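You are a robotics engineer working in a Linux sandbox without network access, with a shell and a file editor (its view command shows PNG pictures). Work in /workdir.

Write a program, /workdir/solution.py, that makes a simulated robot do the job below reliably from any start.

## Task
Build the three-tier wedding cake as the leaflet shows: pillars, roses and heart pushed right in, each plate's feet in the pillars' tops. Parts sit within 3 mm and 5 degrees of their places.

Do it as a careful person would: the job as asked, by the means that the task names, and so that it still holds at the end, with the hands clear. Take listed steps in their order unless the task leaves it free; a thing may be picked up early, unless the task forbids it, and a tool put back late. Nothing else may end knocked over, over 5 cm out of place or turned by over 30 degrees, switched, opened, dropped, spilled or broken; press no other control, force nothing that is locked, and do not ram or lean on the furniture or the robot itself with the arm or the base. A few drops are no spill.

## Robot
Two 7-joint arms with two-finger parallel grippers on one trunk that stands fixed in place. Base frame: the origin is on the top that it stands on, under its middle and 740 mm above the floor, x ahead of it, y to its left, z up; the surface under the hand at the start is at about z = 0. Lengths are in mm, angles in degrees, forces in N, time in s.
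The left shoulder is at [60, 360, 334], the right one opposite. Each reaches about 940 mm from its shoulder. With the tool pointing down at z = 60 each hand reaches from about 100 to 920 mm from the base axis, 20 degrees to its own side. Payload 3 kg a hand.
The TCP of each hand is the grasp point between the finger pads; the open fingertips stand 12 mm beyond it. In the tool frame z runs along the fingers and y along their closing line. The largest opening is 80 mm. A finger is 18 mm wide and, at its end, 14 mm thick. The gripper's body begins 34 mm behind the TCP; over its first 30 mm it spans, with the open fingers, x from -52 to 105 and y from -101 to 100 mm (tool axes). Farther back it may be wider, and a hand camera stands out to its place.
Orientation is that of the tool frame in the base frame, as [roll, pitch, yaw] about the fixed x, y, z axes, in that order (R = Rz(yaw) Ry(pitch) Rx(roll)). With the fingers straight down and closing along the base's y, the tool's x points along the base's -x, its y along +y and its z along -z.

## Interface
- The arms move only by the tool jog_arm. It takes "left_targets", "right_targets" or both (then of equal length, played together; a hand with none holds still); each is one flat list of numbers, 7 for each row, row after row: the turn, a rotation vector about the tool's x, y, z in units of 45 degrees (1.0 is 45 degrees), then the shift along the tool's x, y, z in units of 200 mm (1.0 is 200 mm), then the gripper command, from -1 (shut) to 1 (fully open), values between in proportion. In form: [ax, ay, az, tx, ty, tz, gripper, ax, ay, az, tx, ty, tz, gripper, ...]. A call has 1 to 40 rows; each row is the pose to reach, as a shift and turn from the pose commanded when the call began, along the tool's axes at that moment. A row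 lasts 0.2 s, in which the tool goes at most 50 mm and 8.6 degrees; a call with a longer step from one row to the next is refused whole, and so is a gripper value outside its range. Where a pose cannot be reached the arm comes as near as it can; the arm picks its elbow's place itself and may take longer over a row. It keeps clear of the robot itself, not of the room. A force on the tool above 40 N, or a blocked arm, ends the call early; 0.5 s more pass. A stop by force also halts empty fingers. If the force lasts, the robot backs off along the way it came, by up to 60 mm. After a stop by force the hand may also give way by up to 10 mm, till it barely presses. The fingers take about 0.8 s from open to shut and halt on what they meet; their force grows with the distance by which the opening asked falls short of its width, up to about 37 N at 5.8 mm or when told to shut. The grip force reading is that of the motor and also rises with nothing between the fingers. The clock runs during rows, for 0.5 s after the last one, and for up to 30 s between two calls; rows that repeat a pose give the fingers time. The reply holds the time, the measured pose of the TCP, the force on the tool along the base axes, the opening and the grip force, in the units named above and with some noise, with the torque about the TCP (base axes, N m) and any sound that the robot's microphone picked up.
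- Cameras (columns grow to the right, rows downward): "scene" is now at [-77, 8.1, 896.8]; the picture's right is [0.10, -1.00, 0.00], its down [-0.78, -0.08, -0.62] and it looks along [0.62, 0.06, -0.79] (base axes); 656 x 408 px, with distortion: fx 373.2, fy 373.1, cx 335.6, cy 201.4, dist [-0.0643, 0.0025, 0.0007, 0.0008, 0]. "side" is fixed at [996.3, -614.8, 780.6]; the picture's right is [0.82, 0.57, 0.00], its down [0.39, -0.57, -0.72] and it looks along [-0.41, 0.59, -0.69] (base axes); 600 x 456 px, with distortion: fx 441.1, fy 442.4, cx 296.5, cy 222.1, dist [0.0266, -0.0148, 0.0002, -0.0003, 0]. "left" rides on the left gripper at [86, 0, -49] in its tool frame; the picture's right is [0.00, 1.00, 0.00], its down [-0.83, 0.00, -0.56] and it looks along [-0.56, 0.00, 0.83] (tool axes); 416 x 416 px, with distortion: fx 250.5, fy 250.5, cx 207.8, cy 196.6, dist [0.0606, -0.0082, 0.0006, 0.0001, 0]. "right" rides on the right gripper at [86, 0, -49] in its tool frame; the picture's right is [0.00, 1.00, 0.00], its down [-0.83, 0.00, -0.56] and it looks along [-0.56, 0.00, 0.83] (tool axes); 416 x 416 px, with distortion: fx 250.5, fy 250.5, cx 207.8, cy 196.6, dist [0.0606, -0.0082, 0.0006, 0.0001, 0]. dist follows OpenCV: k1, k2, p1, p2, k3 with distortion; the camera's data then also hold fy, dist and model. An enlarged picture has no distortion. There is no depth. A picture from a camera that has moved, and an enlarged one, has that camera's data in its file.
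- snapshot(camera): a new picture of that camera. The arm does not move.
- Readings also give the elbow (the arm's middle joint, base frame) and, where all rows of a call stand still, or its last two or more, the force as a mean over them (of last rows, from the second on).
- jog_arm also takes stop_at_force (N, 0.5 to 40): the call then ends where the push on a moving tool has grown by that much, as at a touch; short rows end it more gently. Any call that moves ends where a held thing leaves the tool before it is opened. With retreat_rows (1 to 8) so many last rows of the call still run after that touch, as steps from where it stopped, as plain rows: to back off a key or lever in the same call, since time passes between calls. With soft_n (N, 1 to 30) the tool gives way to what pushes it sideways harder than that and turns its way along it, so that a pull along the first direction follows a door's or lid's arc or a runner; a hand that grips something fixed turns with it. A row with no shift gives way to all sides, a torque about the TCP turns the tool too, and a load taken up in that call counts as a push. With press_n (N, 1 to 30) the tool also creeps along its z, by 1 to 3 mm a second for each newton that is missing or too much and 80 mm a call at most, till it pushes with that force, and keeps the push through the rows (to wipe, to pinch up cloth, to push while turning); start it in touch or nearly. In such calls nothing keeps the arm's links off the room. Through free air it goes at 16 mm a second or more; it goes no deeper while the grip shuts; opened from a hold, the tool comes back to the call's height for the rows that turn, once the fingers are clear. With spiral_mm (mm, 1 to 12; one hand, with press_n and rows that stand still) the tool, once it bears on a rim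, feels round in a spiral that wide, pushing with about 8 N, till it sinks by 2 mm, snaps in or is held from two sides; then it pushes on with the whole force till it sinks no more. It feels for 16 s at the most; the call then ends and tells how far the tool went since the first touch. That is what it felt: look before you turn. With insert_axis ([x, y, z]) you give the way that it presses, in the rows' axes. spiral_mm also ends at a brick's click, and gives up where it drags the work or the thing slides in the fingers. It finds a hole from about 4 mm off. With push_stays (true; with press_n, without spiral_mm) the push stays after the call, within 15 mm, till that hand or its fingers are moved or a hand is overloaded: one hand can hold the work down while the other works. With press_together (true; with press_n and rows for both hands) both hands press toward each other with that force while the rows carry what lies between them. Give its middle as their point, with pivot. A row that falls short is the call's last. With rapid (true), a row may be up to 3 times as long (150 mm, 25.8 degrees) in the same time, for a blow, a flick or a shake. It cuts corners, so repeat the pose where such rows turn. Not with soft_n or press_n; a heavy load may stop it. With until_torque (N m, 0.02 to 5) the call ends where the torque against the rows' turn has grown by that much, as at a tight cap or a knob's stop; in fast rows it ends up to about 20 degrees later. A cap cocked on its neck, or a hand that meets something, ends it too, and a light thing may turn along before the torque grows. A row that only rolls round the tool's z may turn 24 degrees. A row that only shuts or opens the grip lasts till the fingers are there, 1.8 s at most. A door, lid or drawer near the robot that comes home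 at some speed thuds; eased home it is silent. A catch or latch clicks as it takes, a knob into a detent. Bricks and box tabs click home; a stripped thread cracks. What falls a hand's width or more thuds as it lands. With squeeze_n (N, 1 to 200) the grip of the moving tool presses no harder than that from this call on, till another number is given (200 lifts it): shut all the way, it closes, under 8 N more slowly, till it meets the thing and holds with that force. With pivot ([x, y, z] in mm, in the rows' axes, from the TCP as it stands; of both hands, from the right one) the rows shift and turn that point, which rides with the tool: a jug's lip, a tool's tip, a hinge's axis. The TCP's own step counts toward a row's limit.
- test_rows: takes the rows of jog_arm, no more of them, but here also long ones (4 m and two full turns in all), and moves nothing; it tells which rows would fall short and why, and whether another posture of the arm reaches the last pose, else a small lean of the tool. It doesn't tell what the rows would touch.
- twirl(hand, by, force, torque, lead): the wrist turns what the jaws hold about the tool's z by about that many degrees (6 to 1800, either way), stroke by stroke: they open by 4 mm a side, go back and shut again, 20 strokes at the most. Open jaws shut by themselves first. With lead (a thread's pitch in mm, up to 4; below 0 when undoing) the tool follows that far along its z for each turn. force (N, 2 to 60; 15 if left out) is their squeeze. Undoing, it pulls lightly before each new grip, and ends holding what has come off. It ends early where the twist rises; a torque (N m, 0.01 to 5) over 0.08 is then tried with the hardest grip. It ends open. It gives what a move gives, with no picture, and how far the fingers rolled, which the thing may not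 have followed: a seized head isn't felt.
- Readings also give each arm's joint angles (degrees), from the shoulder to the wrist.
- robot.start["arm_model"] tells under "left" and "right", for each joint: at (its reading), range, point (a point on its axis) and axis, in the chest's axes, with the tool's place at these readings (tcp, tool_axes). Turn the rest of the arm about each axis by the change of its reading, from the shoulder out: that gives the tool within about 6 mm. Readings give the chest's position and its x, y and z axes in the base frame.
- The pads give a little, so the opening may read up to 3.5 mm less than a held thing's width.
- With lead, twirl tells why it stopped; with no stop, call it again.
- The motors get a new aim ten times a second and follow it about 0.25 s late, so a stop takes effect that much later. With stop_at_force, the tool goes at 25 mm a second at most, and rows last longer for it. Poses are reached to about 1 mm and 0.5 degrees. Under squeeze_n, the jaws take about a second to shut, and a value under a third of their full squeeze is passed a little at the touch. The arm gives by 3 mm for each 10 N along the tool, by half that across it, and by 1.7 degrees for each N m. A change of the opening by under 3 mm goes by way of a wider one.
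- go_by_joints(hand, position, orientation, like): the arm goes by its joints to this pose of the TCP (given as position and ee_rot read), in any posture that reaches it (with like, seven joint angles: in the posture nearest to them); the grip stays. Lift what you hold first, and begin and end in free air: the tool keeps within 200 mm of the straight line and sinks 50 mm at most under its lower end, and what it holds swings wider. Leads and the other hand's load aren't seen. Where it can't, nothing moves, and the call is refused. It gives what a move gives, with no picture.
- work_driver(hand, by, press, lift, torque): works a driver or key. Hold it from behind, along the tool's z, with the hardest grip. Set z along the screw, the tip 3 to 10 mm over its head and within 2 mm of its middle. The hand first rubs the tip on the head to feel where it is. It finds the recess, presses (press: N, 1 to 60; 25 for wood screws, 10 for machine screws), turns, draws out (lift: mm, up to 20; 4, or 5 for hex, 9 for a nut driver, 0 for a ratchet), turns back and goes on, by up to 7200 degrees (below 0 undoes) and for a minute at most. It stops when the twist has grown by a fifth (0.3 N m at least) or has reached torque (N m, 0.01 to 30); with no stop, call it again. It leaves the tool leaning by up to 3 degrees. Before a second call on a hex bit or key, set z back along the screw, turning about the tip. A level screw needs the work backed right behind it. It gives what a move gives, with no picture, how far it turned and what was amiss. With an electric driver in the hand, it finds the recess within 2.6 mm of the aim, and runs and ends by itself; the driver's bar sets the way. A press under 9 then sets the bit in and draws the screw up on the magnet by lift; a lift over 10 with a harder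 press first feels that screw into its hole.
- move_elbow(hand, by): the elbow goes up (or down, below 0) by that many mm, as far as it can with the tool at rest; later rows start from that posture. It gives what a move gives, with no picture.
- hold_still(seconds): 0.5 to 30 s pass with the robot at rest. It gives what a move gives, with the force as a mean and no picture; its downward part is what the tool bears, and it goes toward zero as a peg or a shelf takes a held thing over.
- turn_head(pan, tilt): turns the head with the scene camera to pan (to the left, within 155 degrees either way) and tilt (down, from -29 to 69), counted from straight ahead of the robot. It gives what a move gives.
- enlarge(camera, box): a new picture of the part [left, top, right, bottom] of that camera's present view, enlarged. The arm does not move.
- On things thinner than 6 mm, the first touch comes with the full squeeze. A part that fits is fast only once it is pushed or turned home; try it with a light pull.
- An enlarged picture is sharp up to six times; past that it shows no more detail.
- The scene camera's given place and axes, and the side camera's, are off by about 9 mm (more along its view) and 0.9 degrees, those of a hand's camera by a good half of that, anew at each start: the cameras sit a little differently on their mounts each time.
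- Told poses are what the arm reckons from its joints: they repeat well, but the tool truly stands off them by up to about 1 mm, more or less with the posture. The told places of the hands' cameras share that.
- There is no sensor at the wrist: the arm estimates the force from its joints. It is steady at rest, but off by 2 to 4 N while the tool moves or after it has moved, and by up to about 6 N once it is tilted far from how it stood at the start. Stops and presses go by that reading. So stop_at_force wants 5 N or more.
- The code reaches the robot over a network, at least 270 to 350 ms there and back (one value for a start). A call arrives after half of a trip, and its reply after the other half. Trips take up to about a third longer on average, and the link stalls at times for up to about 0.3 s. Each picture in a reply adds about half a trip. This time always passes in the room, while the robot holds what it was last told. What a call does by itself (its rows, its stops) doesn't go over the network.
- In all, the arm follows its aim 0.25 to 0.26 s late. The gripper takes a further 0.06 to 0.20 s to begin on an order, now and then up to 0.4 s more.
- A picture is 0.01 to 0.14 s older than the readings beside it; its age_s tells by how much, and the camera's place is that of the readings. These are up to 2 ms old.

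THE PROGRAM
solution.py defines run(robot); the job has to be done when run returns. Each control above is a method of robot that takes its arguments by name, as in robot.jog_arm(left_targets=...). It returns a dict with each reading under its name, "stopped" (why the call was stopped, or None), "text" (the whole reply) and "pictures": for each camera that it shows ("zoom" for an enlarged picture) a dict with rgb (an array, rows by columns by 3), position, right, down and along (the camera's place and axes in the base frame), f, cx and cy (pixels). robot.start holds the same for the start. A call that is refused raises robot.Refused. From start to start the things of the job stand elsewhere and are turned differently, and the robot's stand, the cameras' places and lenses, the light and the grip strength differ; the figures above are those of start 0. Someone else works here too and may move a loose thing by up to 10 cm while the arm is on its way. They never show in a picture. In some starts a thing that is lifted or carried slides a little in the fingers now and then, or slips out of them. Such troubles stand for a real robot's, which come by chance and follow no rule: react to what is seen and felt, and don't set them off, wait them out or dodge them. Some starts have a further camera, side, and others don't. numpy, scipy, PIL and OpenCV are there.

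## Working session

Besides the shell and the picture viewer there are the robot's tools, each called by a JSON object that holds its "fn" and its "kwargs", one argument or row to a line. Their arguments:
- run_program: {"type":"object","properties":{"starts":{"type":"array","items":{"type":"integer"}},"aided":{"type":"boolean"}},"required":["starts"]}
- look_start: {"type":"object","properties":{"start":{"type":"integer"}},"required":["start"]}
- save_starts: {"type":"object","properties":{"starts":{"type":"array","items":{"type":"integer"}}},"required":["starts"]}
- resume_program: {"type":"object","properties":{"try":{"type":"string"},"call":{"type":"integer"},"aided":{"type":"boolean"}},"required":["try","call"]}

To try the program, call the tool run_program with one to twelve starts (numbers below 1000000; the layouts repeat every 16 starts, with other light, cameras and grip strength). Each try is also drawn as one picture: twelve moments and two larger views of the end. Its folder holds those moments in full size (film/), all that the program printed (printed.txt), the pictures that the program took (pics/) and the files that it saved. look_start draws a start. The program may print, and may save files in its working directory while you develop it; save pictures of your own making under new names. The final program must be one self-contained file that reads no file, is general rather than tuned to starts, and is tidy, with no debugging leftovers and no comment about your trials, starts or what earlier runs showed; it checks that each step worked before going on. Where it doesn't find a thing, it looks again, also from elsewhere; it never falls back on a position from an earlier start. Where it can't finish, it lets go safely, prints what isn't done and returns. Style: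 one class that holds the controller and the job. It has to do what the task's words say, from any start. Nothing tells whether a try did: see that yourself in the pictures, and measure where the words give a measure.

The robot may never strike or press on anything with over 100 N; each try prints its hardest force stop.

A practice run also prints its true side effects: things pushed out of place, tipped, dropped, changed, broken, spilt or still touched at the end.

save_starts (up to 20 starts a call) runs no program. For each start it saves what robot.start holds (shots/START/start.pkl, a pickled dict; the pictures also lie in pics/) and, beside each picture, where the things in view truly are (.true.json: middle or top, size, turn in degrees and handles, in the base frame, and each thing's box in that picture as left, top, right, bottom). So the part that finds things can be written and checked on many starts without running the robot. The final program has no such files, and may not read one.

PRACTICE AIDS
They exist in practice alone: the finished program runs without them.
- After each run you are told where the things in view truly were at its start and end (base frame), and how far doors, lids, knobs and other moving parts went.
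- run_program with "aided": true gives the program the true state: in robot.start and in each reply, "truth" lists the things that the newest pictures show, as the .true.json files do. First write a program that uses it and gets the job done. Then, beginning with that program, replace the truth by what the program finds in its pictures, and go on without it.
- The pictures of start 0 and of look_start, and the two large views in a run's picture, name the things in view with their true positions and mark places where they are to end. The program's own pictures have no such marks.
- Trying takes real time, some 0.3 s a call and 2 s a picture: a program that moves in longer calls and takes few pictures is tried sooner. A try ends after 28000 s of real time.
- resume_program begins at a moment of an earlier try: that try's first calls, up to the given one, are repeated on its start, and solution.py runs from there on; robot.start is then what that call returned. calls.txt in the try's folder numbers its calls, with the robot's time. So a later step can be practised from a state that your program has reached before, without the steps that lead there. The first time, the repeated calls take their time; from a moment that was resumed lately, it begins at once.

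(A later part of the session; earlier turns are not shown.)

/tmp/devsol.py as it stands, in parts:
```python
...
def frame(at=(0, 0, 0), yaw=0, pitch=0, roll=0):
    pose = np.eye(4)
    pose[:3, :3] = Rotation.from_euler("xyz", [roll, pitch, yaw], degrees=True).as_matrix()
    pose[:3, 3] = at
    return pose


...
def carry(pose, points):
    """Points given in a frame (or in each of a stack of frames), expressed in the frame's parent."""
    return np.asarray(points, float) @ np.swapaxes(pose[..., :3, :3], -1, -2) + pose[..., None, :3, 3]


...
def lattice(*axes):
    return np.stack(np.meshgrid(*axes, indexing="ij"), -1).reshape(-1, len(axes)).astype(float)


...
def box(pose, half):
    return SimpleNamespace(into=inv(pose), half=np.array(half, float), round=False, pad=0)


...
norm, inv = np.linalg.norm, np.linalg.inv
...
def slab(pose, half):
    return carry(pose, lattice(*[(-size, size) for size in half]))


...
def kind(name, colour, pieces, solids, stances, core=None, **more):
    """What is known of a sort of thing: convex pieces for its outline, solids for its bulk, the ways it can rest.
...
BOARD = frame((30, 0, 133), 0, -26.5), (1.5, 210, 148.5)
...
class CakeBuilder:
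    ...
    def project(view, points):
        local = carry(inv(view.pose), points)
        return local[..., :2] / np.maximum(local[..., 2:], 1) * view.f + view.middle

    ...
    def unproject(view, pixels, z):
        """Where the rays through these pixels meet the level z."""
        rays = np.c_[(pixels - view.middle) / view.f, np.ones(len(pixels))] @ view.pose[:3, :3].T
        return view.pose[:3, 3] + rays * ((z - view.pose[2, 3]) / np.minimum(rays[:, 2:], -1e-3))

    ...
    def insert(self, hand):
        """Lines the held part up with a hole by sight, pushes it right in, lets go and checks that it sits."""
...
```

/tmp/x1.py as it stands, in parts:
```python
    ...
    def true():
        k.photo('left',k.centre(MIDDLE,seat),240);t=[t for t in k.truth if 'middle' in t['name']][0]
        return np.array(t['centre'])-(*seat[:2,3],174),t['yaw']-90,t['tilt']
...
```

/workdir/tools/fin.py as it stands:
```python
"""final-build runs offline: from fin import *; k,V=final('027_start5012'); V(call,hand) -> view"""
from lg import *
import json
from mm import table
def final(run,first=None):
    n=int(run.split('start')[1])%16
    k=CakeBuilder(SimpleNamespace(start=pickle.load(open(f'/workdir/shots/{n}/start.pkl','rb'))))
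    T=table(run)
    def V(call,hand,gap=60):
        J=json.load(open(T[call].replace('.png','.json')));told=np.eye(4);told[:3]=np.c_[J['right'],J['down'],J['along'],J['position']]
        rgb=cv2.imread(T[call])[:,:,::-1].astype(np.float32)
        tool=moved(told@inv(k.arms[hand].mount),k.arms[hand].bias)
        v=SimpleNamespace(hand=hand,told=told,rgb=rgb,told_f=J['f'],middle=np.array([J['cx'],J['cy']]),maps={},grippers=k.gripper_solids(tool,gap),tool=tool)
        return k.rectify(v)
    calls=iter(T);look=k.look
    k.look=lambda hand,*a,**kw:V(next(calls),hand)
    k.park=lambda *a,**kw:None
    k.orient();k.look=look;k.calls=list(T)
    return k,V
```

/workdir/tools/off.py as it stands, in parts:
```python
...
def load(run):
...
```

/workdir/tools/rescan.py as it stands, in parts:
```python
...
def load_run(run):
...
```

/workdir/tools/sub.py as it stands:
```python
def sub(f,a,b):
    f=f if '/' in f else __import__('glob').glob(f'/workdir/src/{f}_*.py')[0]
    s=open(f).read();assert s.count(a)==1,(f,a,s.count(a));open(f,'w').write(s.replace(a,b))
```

```bash
cd /workdir && cat > /tmp/lf.py <<'E'
from rescan import *
import sys
ims=[]
for run in sys.argv[1:]:
    k,V,st=load_run(run);n=int(run.split('start')[1])%16
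    for f in glob.glob(f'/workdir/shots/{n}/pics/*.true.json'):
        for t in json.load(open(f))['things']:
            if 'leaflet' in t['name']:tr=t
    pose=frame((*tr['centre'][:2],0),tr['yaw']-90)
    print(run,tr['centre'],tr['yaw'],k.things[0].pose[:3,3].round(1),st)
    for hand,c,close in st[2:3]:
        for cc in [c]+close[:1]:
            v=V(cc,hand,80);z=700/v.rgb.shape[0]
            im=cv2.resize(v.rgb,(700,700),interpolation=cv2.INTER_CUBIC).clip(0,255).astype(np.uint8).copy()
            P=(k.project(v,carry(pose@BOARD[0],lattice([0],(-210,210),(-148.5,148.5))))+.5)*z-.5
            cv2.polylines(im,[P[[0,1,3,2]].round().astype(np.int32)],True,(255,0,0),1)
            P=(k.project(v,carry(pose,lattice((-96.5,96.5),(-210,210),[0])))+.5)*z-.5
            cv2.polylines(im,[P[[0,1,3,2]].round().astype(np.int32)],True,(0,255,0),1)
            ims.append(im)
while len(ims)%3:ims.append(ims[0]*0)
cv2.imwrite('/tmp/m.png',np.vstack([np.hstack(ims[i:i+3]) for i in range(0,len(ims),3)])[:,:,::-1])
E
PYTHONPATH=$PYTHONPATH:tools python3 /tmp/lf.py 054_start400015 053_start400009 054_start500000
```

```text
054_start400015 [312.0, -283.0, 133.0] 78.0 [615.4  49.4  88. ] [('right', 31, [33, 34, 35, 36, 37, 38, 39]), ('left', 41, [42, 43, 44, 45, 46, 47]), ('right', 49, [50])]
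053_start400009 [353.0, -82.0, 133.0] 96.0 [615.  149.6  88. ] [('right', 34, [36, 37, 38, 39, 40, 41]), ('left', 43, [44, 45, 46, 47, 48, 49]), ('right', 51, [52, 53, 54])]
054_start500000 [293.0, -147.0, 133.0] 86.0 [613.9 100.1  88. ] [('right', 31, [32, 33, 35, 36, 37, 38, 39, 40, 41, 42]), ('left', 44, [45, 46, 47, 48, 49, 50])]
```

View /tmp/m.png

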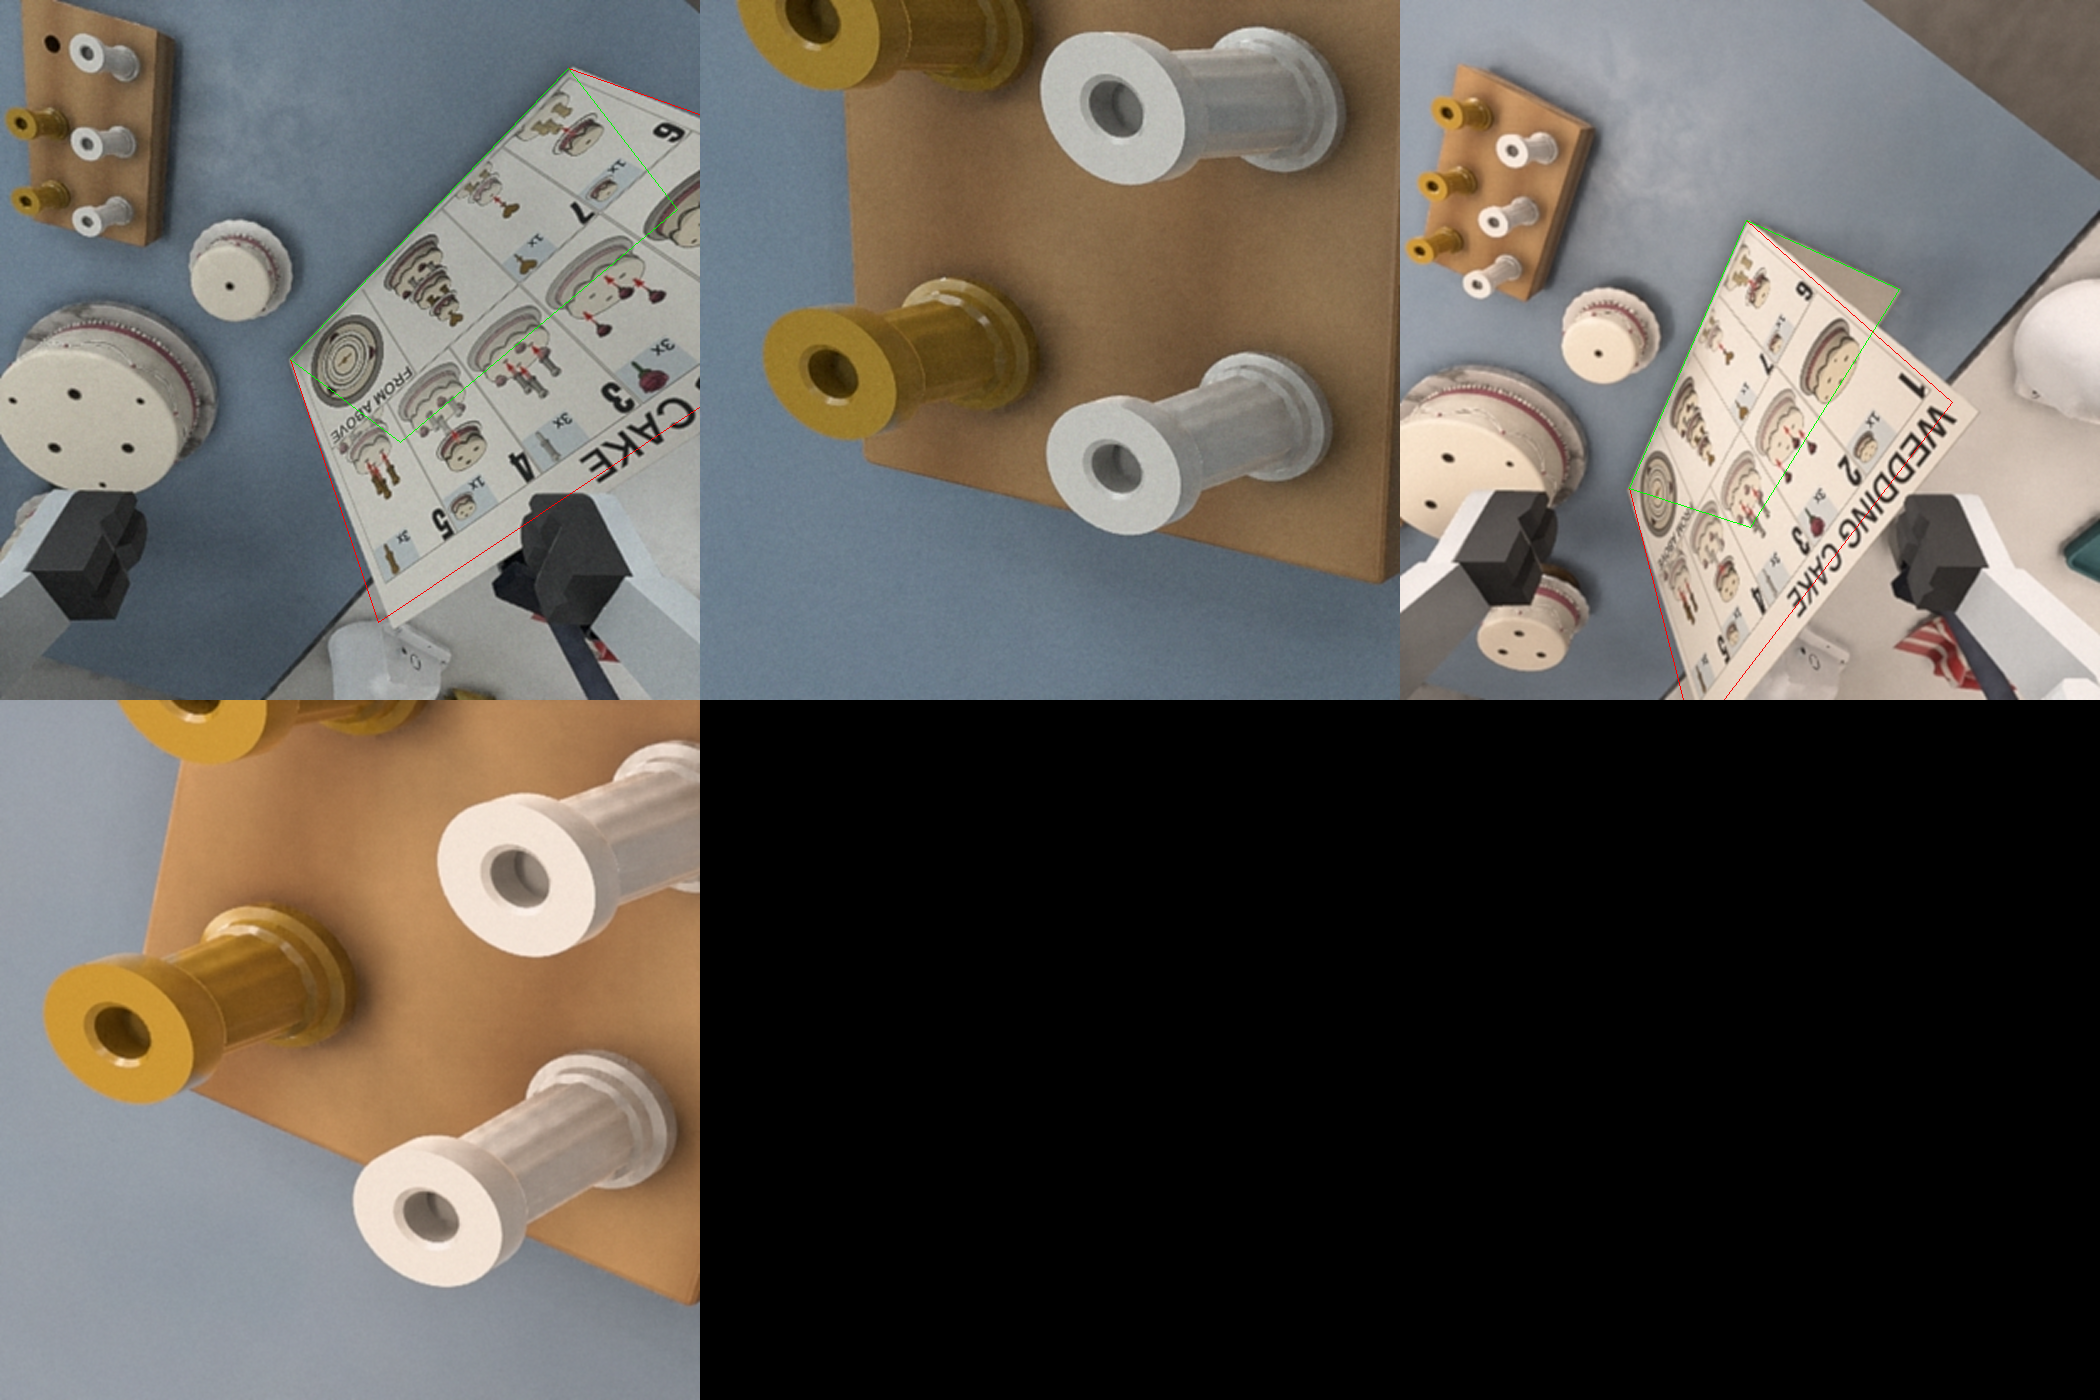

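```bash
cd /workdir && cat > /tmp/lf2.py <<'E'
from rescan import *
for run,c,px,pose in (('054_start400015',49,(397,627),frame((312,-283,0),-12)),('053_start400009',51,(578,412),frame((353,-82,0),6))):
    k,V=final(run);v=V(c,'right',80);z=700/v.rgb.shape[0]
    p=(np.array([px],float)+.5)/z-.5
    for h in 255,265,275:print(run,h,carry(inv(pose),k.unproject(v,p,h)).round(1))
E
PYTHONPATH=$PYTHONPATH:tools python3 /tmp/lf2.py; sed -n 1,198p src/e_fit.py
```

```text
054_start400015 255 [[-64.6 216.6 255. ]]
054_start400015 265 [[-52.2 205.4 265. ]]
054_start400015 275 [[-39.9 194.3 275. ]]
053_start400009 255 [[ -63.7 -205.8  255. ]]
053_start400009 265 [[ -55.  -209.7  265. ]]
053_start400009 275 [[ -46.4 -213.6  275. ]]

    # ---------------------------------------------------------------- finding shapes in pictures

    def colour(self, view, name):
        """How much each pixel has the named colour, from 0 to 1, judged against the cake's icing."""
        if name not in view.maps:
            light = np.log(cv2.GaussianBlur(view.rgb, (0, 0), 0.8) + 4) - self.arms[view.hand].icing
            bright = light[..., 1]
            red, blue = light[..., 0] - bright, light[..., 2] - bright
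            margins = {
                "table": [(blue - red - 0.24) / 0.1],
                "pale": [(0.24 - blue + red) / 0.1, (0.1 - red) / 0.08, (blue + 0.12) / 0.08, (bright + 0.65) / 0.25],
                "wood": [(red - 0.08) / 0.1, (-0.07 - blue) / 0.16, (red + 0.52 * blue) / 0.05],
                "gold": [(-0.2 - blue) / 0.16, (-0.5 * blue - red) / 0.05, (red + 0.02) / 0.05],
                "rose": [np.maximum(np.minimum(red - 0.42, blue), np.minimum(-0.03 - red, -0.1 - blue)) / 0.15]}[name]
            view.maps[name] = np.clip(np.min(margins, 0) + 0.5, 0, 1).astype(np.float32)
        return view.maps[name]

    def redness(self, view, blur):
        """How much redder than the icing each pixel is."""
        light = np.log(view.rgb + 4) - self.arms[view.hand].icing
        return cv2.GaussianBlur(light[..., 0] - light[..., 1], (0, 0), blur)

    def edges(self, view, name, blur):
        """At one scale: the picture's gradient tensor, and the gradient of the named colour."""
        def slopes(image):
            image = cv2.GaussianBlur(image, (0, 0), blur) * (blur * 2.5 / 8)
            return cv2.Sobel(image, -1, 1, 0), cv2.Sobel(image, -1, 0, 1)

        if blur not in view.maps:
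            x, y = slopes(np.log(view.rgb + 25))
            view.maps[blur] = np.dstack([(x * x).sum(2), (x * y).sum(2), (y * y).sum(2)])
        if (name, blur) not in view.maps:
            view.maps[name, blur] = np.dstack(slopes(self.colour(view, name)))
        return view.maps[blur], view.maps[name, blur]

    def visible(self, view, points, solids):
        """Which points lie inside the picture with nothing in front of them."""
        pixels = self.project(view, points)
        seen = ((pixels > 3) & (pixels < view.rgb.shape[0] - 4)).all(1)
        rays = view.pose[:3, 3] - points
        reach = norm(rays, axis=1).min()
        steps = np.r_[1.5, np.arange(5, 40, 5), np.arange(40, reach - 35, 9)][:, None, None]
        sight = points + steps * rays / norm(rays, axis=1, keepdims=True)
        bundle = sight.mean(1)
        girth = norm(sight - bundle[:, None], axis=2).max(1)
        for solid in solids + view.grippers:
            near = distance(solid, bundle) < girth
            if near.any():
                seen &= distance(solid, sight[near].reshape(-1, 3)).reshape(-1, len(points)).min(0) > 0
        return seen

    def outline(self, view, sort, pose, solids):
        """Visible points on a thing's outline, in its own frame, with their outward normals in the picture."""
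        faces = [face for face in sort.faces if carry(inv(pose), [view.pose[:3, 3]])[0, 2] > face[0, 2] + 30]
        hulls = []
        for piece in sort.pieces + faces:
            pixels = self.project(view, carry(pose, piece))
            order = cv2.convexHull(pixels.astype(np.float32), returnPoints=False)[:, 0]
            order = np.r_[order, order[0]]
            along = np.diff(pixels[order], axis=0)
            normals = along[:, ::-1] * (1, -1) / (norm(along, axis=1, keepdims=True) + 1e-9)
            hulls.append((piece[order], np.r_[0, np.cumsum(norm(along, axis=1))], normals,
                          (normals * pixels[order[:-1]]).sum(1)))
        spacing = sum(hull[1][-1] for hull in hulls) / 220
        points, outward = [], []
        for i, (corners, lengths, normals, _) in enumerate(hulls):
            stations = np.arange(spacing / 2, lengths[-1], spacing)
            spots = np.column_stack([np.interp(stations, lengths, column) for column in corners.T])
            normals = normals[np.searchsorted(lengths, stations) - 1]
            beyond = self.project(view, carry(pose, spots)) + 0.7 * normals
            free = np.ones(len(spots), bool)
            for j, hull in enumerate(hulls[:len(sort.pieces)]):
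                if j != i and i < len(sort.pieces):
                    free &= (beyond @ hull[2].T - hull[3]).max(1) > 0
            points.append(spots[free])
            outward.append(normals[free] * (-1 if i >= len(sort.pieces) and sort.peg else 1))
        points, outward = np.concatenate(points), np.concatenate(outward)
        seen = self.visible(view, carry(pose, points), solids)
        return points[seen], outward[seen]

    def match(self, view, sort, poses, outline, blur):
        """How well each point of the outline lies on an edge of the picture, for each of the poses."""
        points, (x, y) = outline[0], outline[1].T
        pixels = self.project(view, carry(poses, points))
        tensor, slope = (self.sample(image, pixels) for image in self.edges(view, sort.colour, blur))
        across = tensor[..., 0] * x * x + 2 * tensor[..., 1] * x * y + tensor[..., 2] * y * y
        across, along = np.sqrt(np.abs([across, tensor[..., 0] + tensor[..., 2] - across]))
        edge = across / (across + 0.15) - along / (along + 0.15)
        return edge - 0.5 * (slope[..., 0] * x + slope[..., 1] * y)

    def fit(self, sort, pose, views, spread, solids, axes=np.eye(4), rounds=10):
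        """The pose near the given one at which a thing's outline suits the pictures best, and how well it does.

        spread says by how much the pose may be off: three shifts and three turns, in the given axes.
        """
        pivot = axes.copy()
        pivot[:3, 3] = carry(pose, [sort.middle])[0]
        local, spread = inv(pivot) @ pose, np.array(spread, float)
        mean, shape = np.zeros(6), np.eye(6)
        for step in range(rounds):
            if step % 3 == 0:
                outlines = [self.outline(view, sort, pivot @ twist(mean * spread) @ local, solids) for view in views]
                seen = [(view, outline) for view, outline in zip(views, outlines) if len(outline[0]) > 15]
                if not seen:
                    return pose, 0.0
            trials = mean + self.random.standard_normal((300 if step < 2 else 120, 6)) @ shape.T
            poses = pivot @ twist(trials * spread) @ local
            scores = -0.002 * (trials ** 2).sum(1)
            for view, outline in seen:
                wobble = np.median(self.project(view, carry(poses[:30], outline[0][::8])).std(0).max(1))
                blur = 2 ** int(np.clip(np.log2(wobble + 1e-9) - 0.5, 0, 3))
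                scores += self.match(view, sort, poses, outline, blur).mean(1) / len(seen)
            best = trials[np.argsort(-scores)[:16]]
            mean = best.mean(0)
            shape = np.linalg.cholesky(0.9 * np.cov(best.T) + 0.2 * shape @ shape.T + 1e-9 * np.eye(6))
        pose = pivot @ twist(mean * spread) @ local
        return pose, self.quality(sort, pose, views, solids)

    def quality(self, sort, pose, views, solids):
        """How surely the pictures show the thing at this pose: near 0 for not at all, over 0.4 for plainly."""
        marks = []
        for view in views:
            outline, core = self.outline(view, sort, pose, solids), carry(pose, sort.core)
            core = core[self.visible(view, core, solids)]
            if len(outline[0]) > 15 and len(core) > 5:
                filled = self.sample(self.colour(view, sort.colour), self.project(view, core)).mean()
                blur = 1.5 if view.f < 2.2 * norm(core[0] - view.pose[:3, 3]) else 3
                scores, normals = self.match(view, sort, pose[None], outline, blur)[0], outline[1]
                pinned = np.linalg.eigvalsh(normals.T * np.maximum(scores, 0.01) @ normals)
                typical = np.sort(scores)[len(scores) // 10:-len(scores) // 4].mean()
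                whole = min(1, sort.slender * pinned[0] / pinned[1], len(core) / len(sort.core) / sort.glimpse)
                marks.append(typical * min(1, filled / 0.7) * whole)
        return float(np.mean(marks)) if marks else 0.0

    def accounted_for(self, view, colour):
        """The pixels that known things of a colour take up."""
        taken = np.zeros(view.rgb.shape[:2], np.uint8)
        for thing in self.things:
            for piece in thing.kind.pieces if thing.kind.colour == colour else []:
                points = carry(thing.pose, piece)
                if carry(inv(view.pose), points)[:, 2].min() > 50:
                    cv2.fillConvexPoly(taken, cv2.convexHull(self.project(view, points).round().astype(np.int32)), 1)
        return cv2.dilate(taken, np.ones((3, 3), np.uint8)) > 0

    def guesses(self, sort, view, levels, stances):
        """Poses of rest, on surfaces at these levels, in which a thing would cover a new patch of its colour."""
        solids, mask = self.clutter(), self.colour(view, sort.colour)
        scale = view.f / (view.pose[2, 3] - 40)
        stride = max(1, int(sort.width * scale / 6))
        small = cv2.resize(mask, None, fx=0.25, fy=0.25, interpolation=cv2.INTER_AREA)
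        standout = mask - 0.8 * cv2.resize(cv2.GaussianBlur(small, (0, 0), 0.1 * sort.width * scale), mask.shape)
        standout[self.accounted_for(view, sort.colour)] = 0
        pixels = np.argwhere(cv2.blur(standout, (stride, stride))[::stride, ::stride] > 0.22)[:, ::-1] * stride
        found = []
        for level, stance in product(levels, stances if len(pixels) else []):
            if level and not grounded(sort, stance):
                continue
            middle, neck = carry(moved(stance, level * UP), [sort.middle, (sort.peg + 3) * UP])
            spots = self.unproject(view, pixels, middle[2])
            spots = spots[(np.abs(spots[:, :2] - (560, 40)) < (400, 640)).all(1)]
            for solid in solids:
                spots = spots[(distance(solid, spots) > 0) & (distance(solid, spots + neck - middle) > 0)]
            if level:
                under, over = (np.min([distance(solid, spots * (1, 1, 0) + z * UP) for solid in solids], 0)
                               for z in (level - 2, level + 2))
                spots = spots[(under < 0) & (over > 0)]
            if len(spots):
                shifts = spots - middle + level * UP
                scores = self.sample(standout, self.project(view, carry(stance, sort.core) + shifts[:, None])).mean(1)
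                found += [(scores[i], moved(stance, shifts[i])) for i in np.argsort(-scores)[:25] if scores[i] > 0.1]
        return [pose for _, pose in sorted(found, key=lambda guess: -guess[0])]

    def search_top(self, sort, tier, views):
        """The likeliest pose and quality of a part that rests on a tier, going by edges since it may be as pale."""
        spots = lattice(*[np.arange(-tier.kind.radius, tier.kind.radius, 4)] * 2, *[[0]] * 4)
        shifts, hits = twist(spots[norm(spots, axis=1) < tier.kind.radius]), []
        for stance in [stance for stance in sort.stances if grounded(sort, stance)]:
            pose = moved(stance, tier.pose[:3, 3] - self.centre(sort, stance) * (1, 1, 0))
            scores = sum(self.match(view, sort, shifts @ pose, self.outline(view, sort, pose, []), 4).mean(1)
                         for view in views)
            hits.append((scores.max(), shifts[scores.argmax()] @ pose))
        fits = [self.fit(sort, pose, views, self.slack(sort, pose, 3, 1), self.clutter())
                for _, pose in sorted(hits, key=lambda hit: -hit[0])[:8]]
        return max(fits, key=lambda fit: fit[1])

    def search(self, sort, view, count, levels, stances):
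        """Where a picture may show further things of a sort: pairs of pose and quality."""
        tried, found, spacing = [], [], min(0.8 * sort.width, 40)
        for pose in self.guesses(sort, view, levels, stances):
            spot = carry(pose, [sort.middle])[0]
            if len(tried) < 4 * count + 3 + sort.length // 30 and not any(
                    norm(spot - other) < spacing and pose[:3, 2] @ axis > 0.5 and abs(spot[2] - other[2]) < 5
                    for other, axis in tried):
                tried.append((spot, pose[:3, 2]))
                size, turn = 2 + sort.width / 14, 0 if sort.round and tilt(pose) < 45 else 6
                found.append(self.fit(sort, pose, [view], (size, size, 0, 0, 0, turn), self.clutter(), rounds=7))
        return found
```

```bash
cd /workdir && python3 - <<'E'
import sys;sys.path.insert(0,'tools')
from sub import sub
sub('b','''BOARD = frame((30, 0, 133), 0, -26.5), (1.5, 210, 148.5)
LEAFLET = kind("leaflet", "pale", [slab(*BOARD)], [box(*BOARD), box(frame((-55, 0, 100)), (45, 160, 100))],
               [frame(yaw=yaw) for yaw in range(-45, 46, 5)], glimpse=0.95)''',
'''BOARD = frame((21, 0, 133), 0, -30)
LEAFLET = kind("leaflet", "pale", [slab(BOARD, (1.5, 210, 152))],
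               [box(BOARD, (1.5, 210, 152)), box(BOARD @ frame((0, 0, 50)), (12, 220, 112)),
                box(frame((-55, 0, 100)), (45, 160, 100)), box(frame(), (97, 210, 5))],
               [frame(yaw=yaw) for yaw in range(-45, 46, 5)], glimpse=0.95)''')
E
cat tools/fake2.py; cat build.sh; cat tools/lg.py | head -30; nproc; grep -n -i "cradle\|sag\|middle" runs/039_start9065/trace.txt | cut -c1-260 | head -60
```

```text
"""whole job on the kinematic stand-in with perception stubbed; usage: fake2.py N..."""
import sys,os,time,pickle,numpy as np
sys.path.insert(0,'/workdir/tools')
from fake import Fake
from kin import truth
M={};exec(open(os.environ.get('SOL','/workdir/solution.py')).read(),M);globals().update({k:v for k,v in M.items() if not k.startswith('__')})
KN={'bottom':BOTTOM,'middle':MIDDLE,'top cake':TOP,'white':TALL,'gold':SHORT,'rose':ROSE,'heart':HEART,'pillar block':PILLAR_BLOCK,'flower block':FLOWER_BLOCK,'leaflet':LEAFLET}
def poses(T):
    out=[]
    for t in T:
        key=[a for a in KN if a in t['name']]
        if not key:continue
        s=KN[key[0]];c=np.array(t['centre'],float)
        if s.peg:P=frame(c,t['yaw'],0,t['tilt'] if t['tilt']>5 else 0)@frame((0,0,-t['size'][2]/2))
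        elif s is LEAFLET:P=frame((*c[:2],0),t['yaw']-90)
        elif s.round:P=frame((*c[:2],s.top),t['yaw']+90)
        else:P=frame(c,t['yaw'])
        out.append((s,P))
    return out
def DEV(k):
    R=k.robot;T=poses(ALL.get(N) or truth(N))
    for s,P in T:k.add(s,P,s is BOTTOM).studied=True
    if k.missing(LEAFLET):k.add(LEAFLET,frame((300,-283,0)))
    if k.missing(BOTTOM):k.add(BOTTOM,frame((615,50,88),180),True)
    print(N,'unknown',[s.name for s in KINDS if k.missing(s)],end=' ')
    for a in k.arms.values():a.icing=np.log([210,200,180])
    k.orient=lambda:None;k.scan=lambda *a:None;k.fit=lambda s,p,*a,**kw:(p,.8);k.quality=lambda *a:.8;k.hole_offset=lambda *a:np.zeros(3);k.locate=lambda t,*a,f=k.locate:[k.look(h,t.pose[:3,3],200,(34,45,25),(260,330),t) for h in k.nearer_first(t.pose[:3,3])[::-1]]
    k.holds=lambda h:True;k.sag=lambda *a:[0,0,0];fs=iter([1,0]*9);k.feet_show=lambda *a:next(fs)
    k.overviews={0:k.photo('left')};sample=k.sample;k.sample=lambda im,px,*a:np.ones(3)
    jog=R.jog_arm
    def j(**kw):
        r=jog(**kw)
        for h in HANDS:
            if k.arms[h].load:r[h+'_finger_gap']=k.arms[h].load.grip.width
        return r
    R.jog_arm=j;k.build()
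M['DEV']=DEV
ALL=pickle.load(open('/workdir/tools/alltruth.pkl','rb')) if os.path.exists('/workdir/tools/alltruth.pkl') else {}
for N in map(int,sys.argv[1:]):
    os.makedirs(f'/tmp/f{N}',exist_ok=True);os.chdir(f'/tmp/f{N}');t=time.time();R=Fake(N,M);M['run'](R);print('  sim %.0f s, real %.0f s, calls %d'%(R.r['time_s'],time.time()-t,R.n))
#!/bin/bash
cd /workdir
if [ "$1" = dev ]; then cat src/[a-y]_*.py tools/dev.py $2 > solution.py; else cat src/[a-z]_*.py > solution.py; fi
python3 -m py_compile solution.py && wc -l solution.py
"""dev logs: from lg import *; k,L=opn('015_start6')"""
from off import *
SORT={s.name:s for s in KINDS}
def opn(run):
    d=glob.glob(f'/workdir/runs/{run}*')[0] if '_' not in run else f'/workdir/runs/{run}'
    L=pickle.load(open(d+'/log.pkl','rb'));n=int(d.split('start')[1])%16
    k=CakeBuilder(SimpleNamespace(start=pickle.load(open(f'/workdir/shots/{n}/start.pkl','rb'))))
    for h in HANDS:vars(k.arms[h]).update(vars(L['arms'][h]))
    for v in L['views']:v.rgb=cv2.imdecode(v.rgb,1).astype(np.float32);v.maps={}
    return k,L
def state(k,v):
    k.things=[]
    for n,p,pl in v.things:k.add(SORT[n],p,pl)
def over(k,v,items=(),label='',z=1.0,flip=False):
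    im=cv2.resize(v.rgb.astype(np.uint8)[:,:,::-1],None,fx=z,fy=z,interpolation=cv2.INTER_AREA if z<1 else cv2.INTER_CUBIC)
    for sort,pose in items:
        p,n=k.outline(v,sort,pose,[])
        for x,y in (k.project(v,carry(pose,p))+0.5)*z-0.5 if len(p) else []:im[int(round(y)),int(round(x))]=(0,255,0)
    if flip:im=im[::-1,::-1].copy()
    cv2.putText(im,str(label),(4,14),0,0.45,(0,255,255));return im
def pics(k,L,ids,z=0.75,cols=4,flip=True):mont([over(k,L['views'][i],(),i,z,flip) for i in ids],'/tmp/m.png',cols)
def fits(k,L,ids,z=1.0,cols=4):
    ims=[]
    for i in ids:
        f=L['fits'][i]
        for j,vp in zip(f['views'],f['vp']):
            v=L['views'][j];v.pose=vp;ims.append(over(k,v,[(SORT[f['sort']],f['pose'])],'f%d v%d q%.2f'%(i,j,f['q']),z,True))
    mont(ims,'/tmp/m.png',cols)
2
40:78/89 #34  fit 0 take_stock middle tier [13] q 0.28 [353.3  86.5  66. ] t0.0 y180.0 d [-1.   1.3  0. ] a0.0
42:78/90 #35  fit 1 take_stock middle tier [14] q 0.20 [366.   66.6  95. ] t0.0 y180.0 d [-1.2  2.1  0. ] a0.0
64:91/111 #44  fit 8 take_stock middle tier [22] q 0.80 [457.1 402.   95. ] t0.0 y180.0 d [ 0.6 -0.5  0. ] a0.0
65:91/111 #44 ADD middle tier [457.1 402.   95. ] t0.0 y180.0 
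330:347/468 #191  fit 60 locate middle tier [80, 81] q 0.76 [456.8 401.7  94.6] t0.1 y172.8 d [ 0.  -0.1 -0.4] a0.1
332:347/475 #191 CRADLE [(27, 0, 46, 12), (27, 0, -133, 12)]
339:368/497 #197   photo 82 left ['build', 'persist', 'mount_middle']
340:368/498 #198   photo 83 right ['build', 'persist', 'mount_middle']
341:368/498 #198  fit 61 refit middle tier [82, 83] q 0.51 [456.9 401.9  95. ] t0.0 y172.8 d [0.2 0.1 0. ] a0.0
354:388/527 #205   photo 84 left ['mount_middle', 'sags', 'sag']
355:388/527 #205  sag left 7.0/7.5/7.2 [([459.0, 405.0, 66.0], 2)]
356:388/528 #206   photo 85 right ['mount_middle', 'sags', 'sag']
357:388/528 #206  sag right 3.0/2.8/2.5 [([459.0, 405.0, 66.0], 2)]
364:401/546 #209 SETBACK the middle tier did not come up between the hands
379:433/577 #217  fit 62 locate middle tier [86, 87] q 0.76 [453.4 405.5  94.7] t0.4 y166.2 d [-0.1  0.3 -0.3] a0.4
381:433/579 #217 CRADLE [(30, 0, 52, 12), (30, 0, -127, 12)]
388:451/594 #223   photo 88 left ['build', 'persist', 'mount_middle']
389:451/595 #224   photo 89 right ['build', 'persist', 'mount_middle']
390:451/595 #224  fit 63 refit middle tier [88, 89] q 0.54 [453.9 405.4  95. ] t0.0 y166.2 d [0.4 0.2 0. ] a0.0
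403:471/622 #231   photo 90 left ['mount_middle', 'sags', 'sag']
404:471/622 #231  sag left 2.0/2.2/2.2 [([453.0, 405.0, 69.0], 0)]
405:471/624 #232   photo 91 right ['mount_middle', 'sags', 'sag']
406:471/624 #232  sag right 1.8/1.5/1.2 [([453.0, 405.0, 69.0], 0)]
411:482/642 #235   photo 92 left ['mount_middle', 'sags', 'sag']
412:482/642 #235  sag left 1.2/1.5/1.5 [([615.0, 150.0, 198.0], 0)]
413:482/643 #236   photo 93 right ['mount_middle', 'sags', 'sag']
414:482/643 #236  sag right 0.8/0.8/0.5 [([615.0, 150.0, 198.0], 0)]
423:498/670 #241   photo 94 left ['mount_middle', 'sags', 'sag']
424:498/670 #241  sag left -0.8/-0.5/-0.8 [([615.0, 150.0, 174.0], 0)]
425:498/671 #242   photo 95 right ['mount_middle', 'sags', 'sag']
426:498/671 #242  sag right -0.2/-0.5/-0.5 [([615.0, 150.0, 174.0], 0)]
429:501/673 #243 ADD middle tier [615.4 149.6 207. ] t0.0 y-180.0 
441:514/686 #249  fit 64 locate middle tier [96, 97] q 0.48 [615.8 150.3 206.4] t0.7 y-178.8 d [ 0.4  0.8 -0.6] a0.7
```

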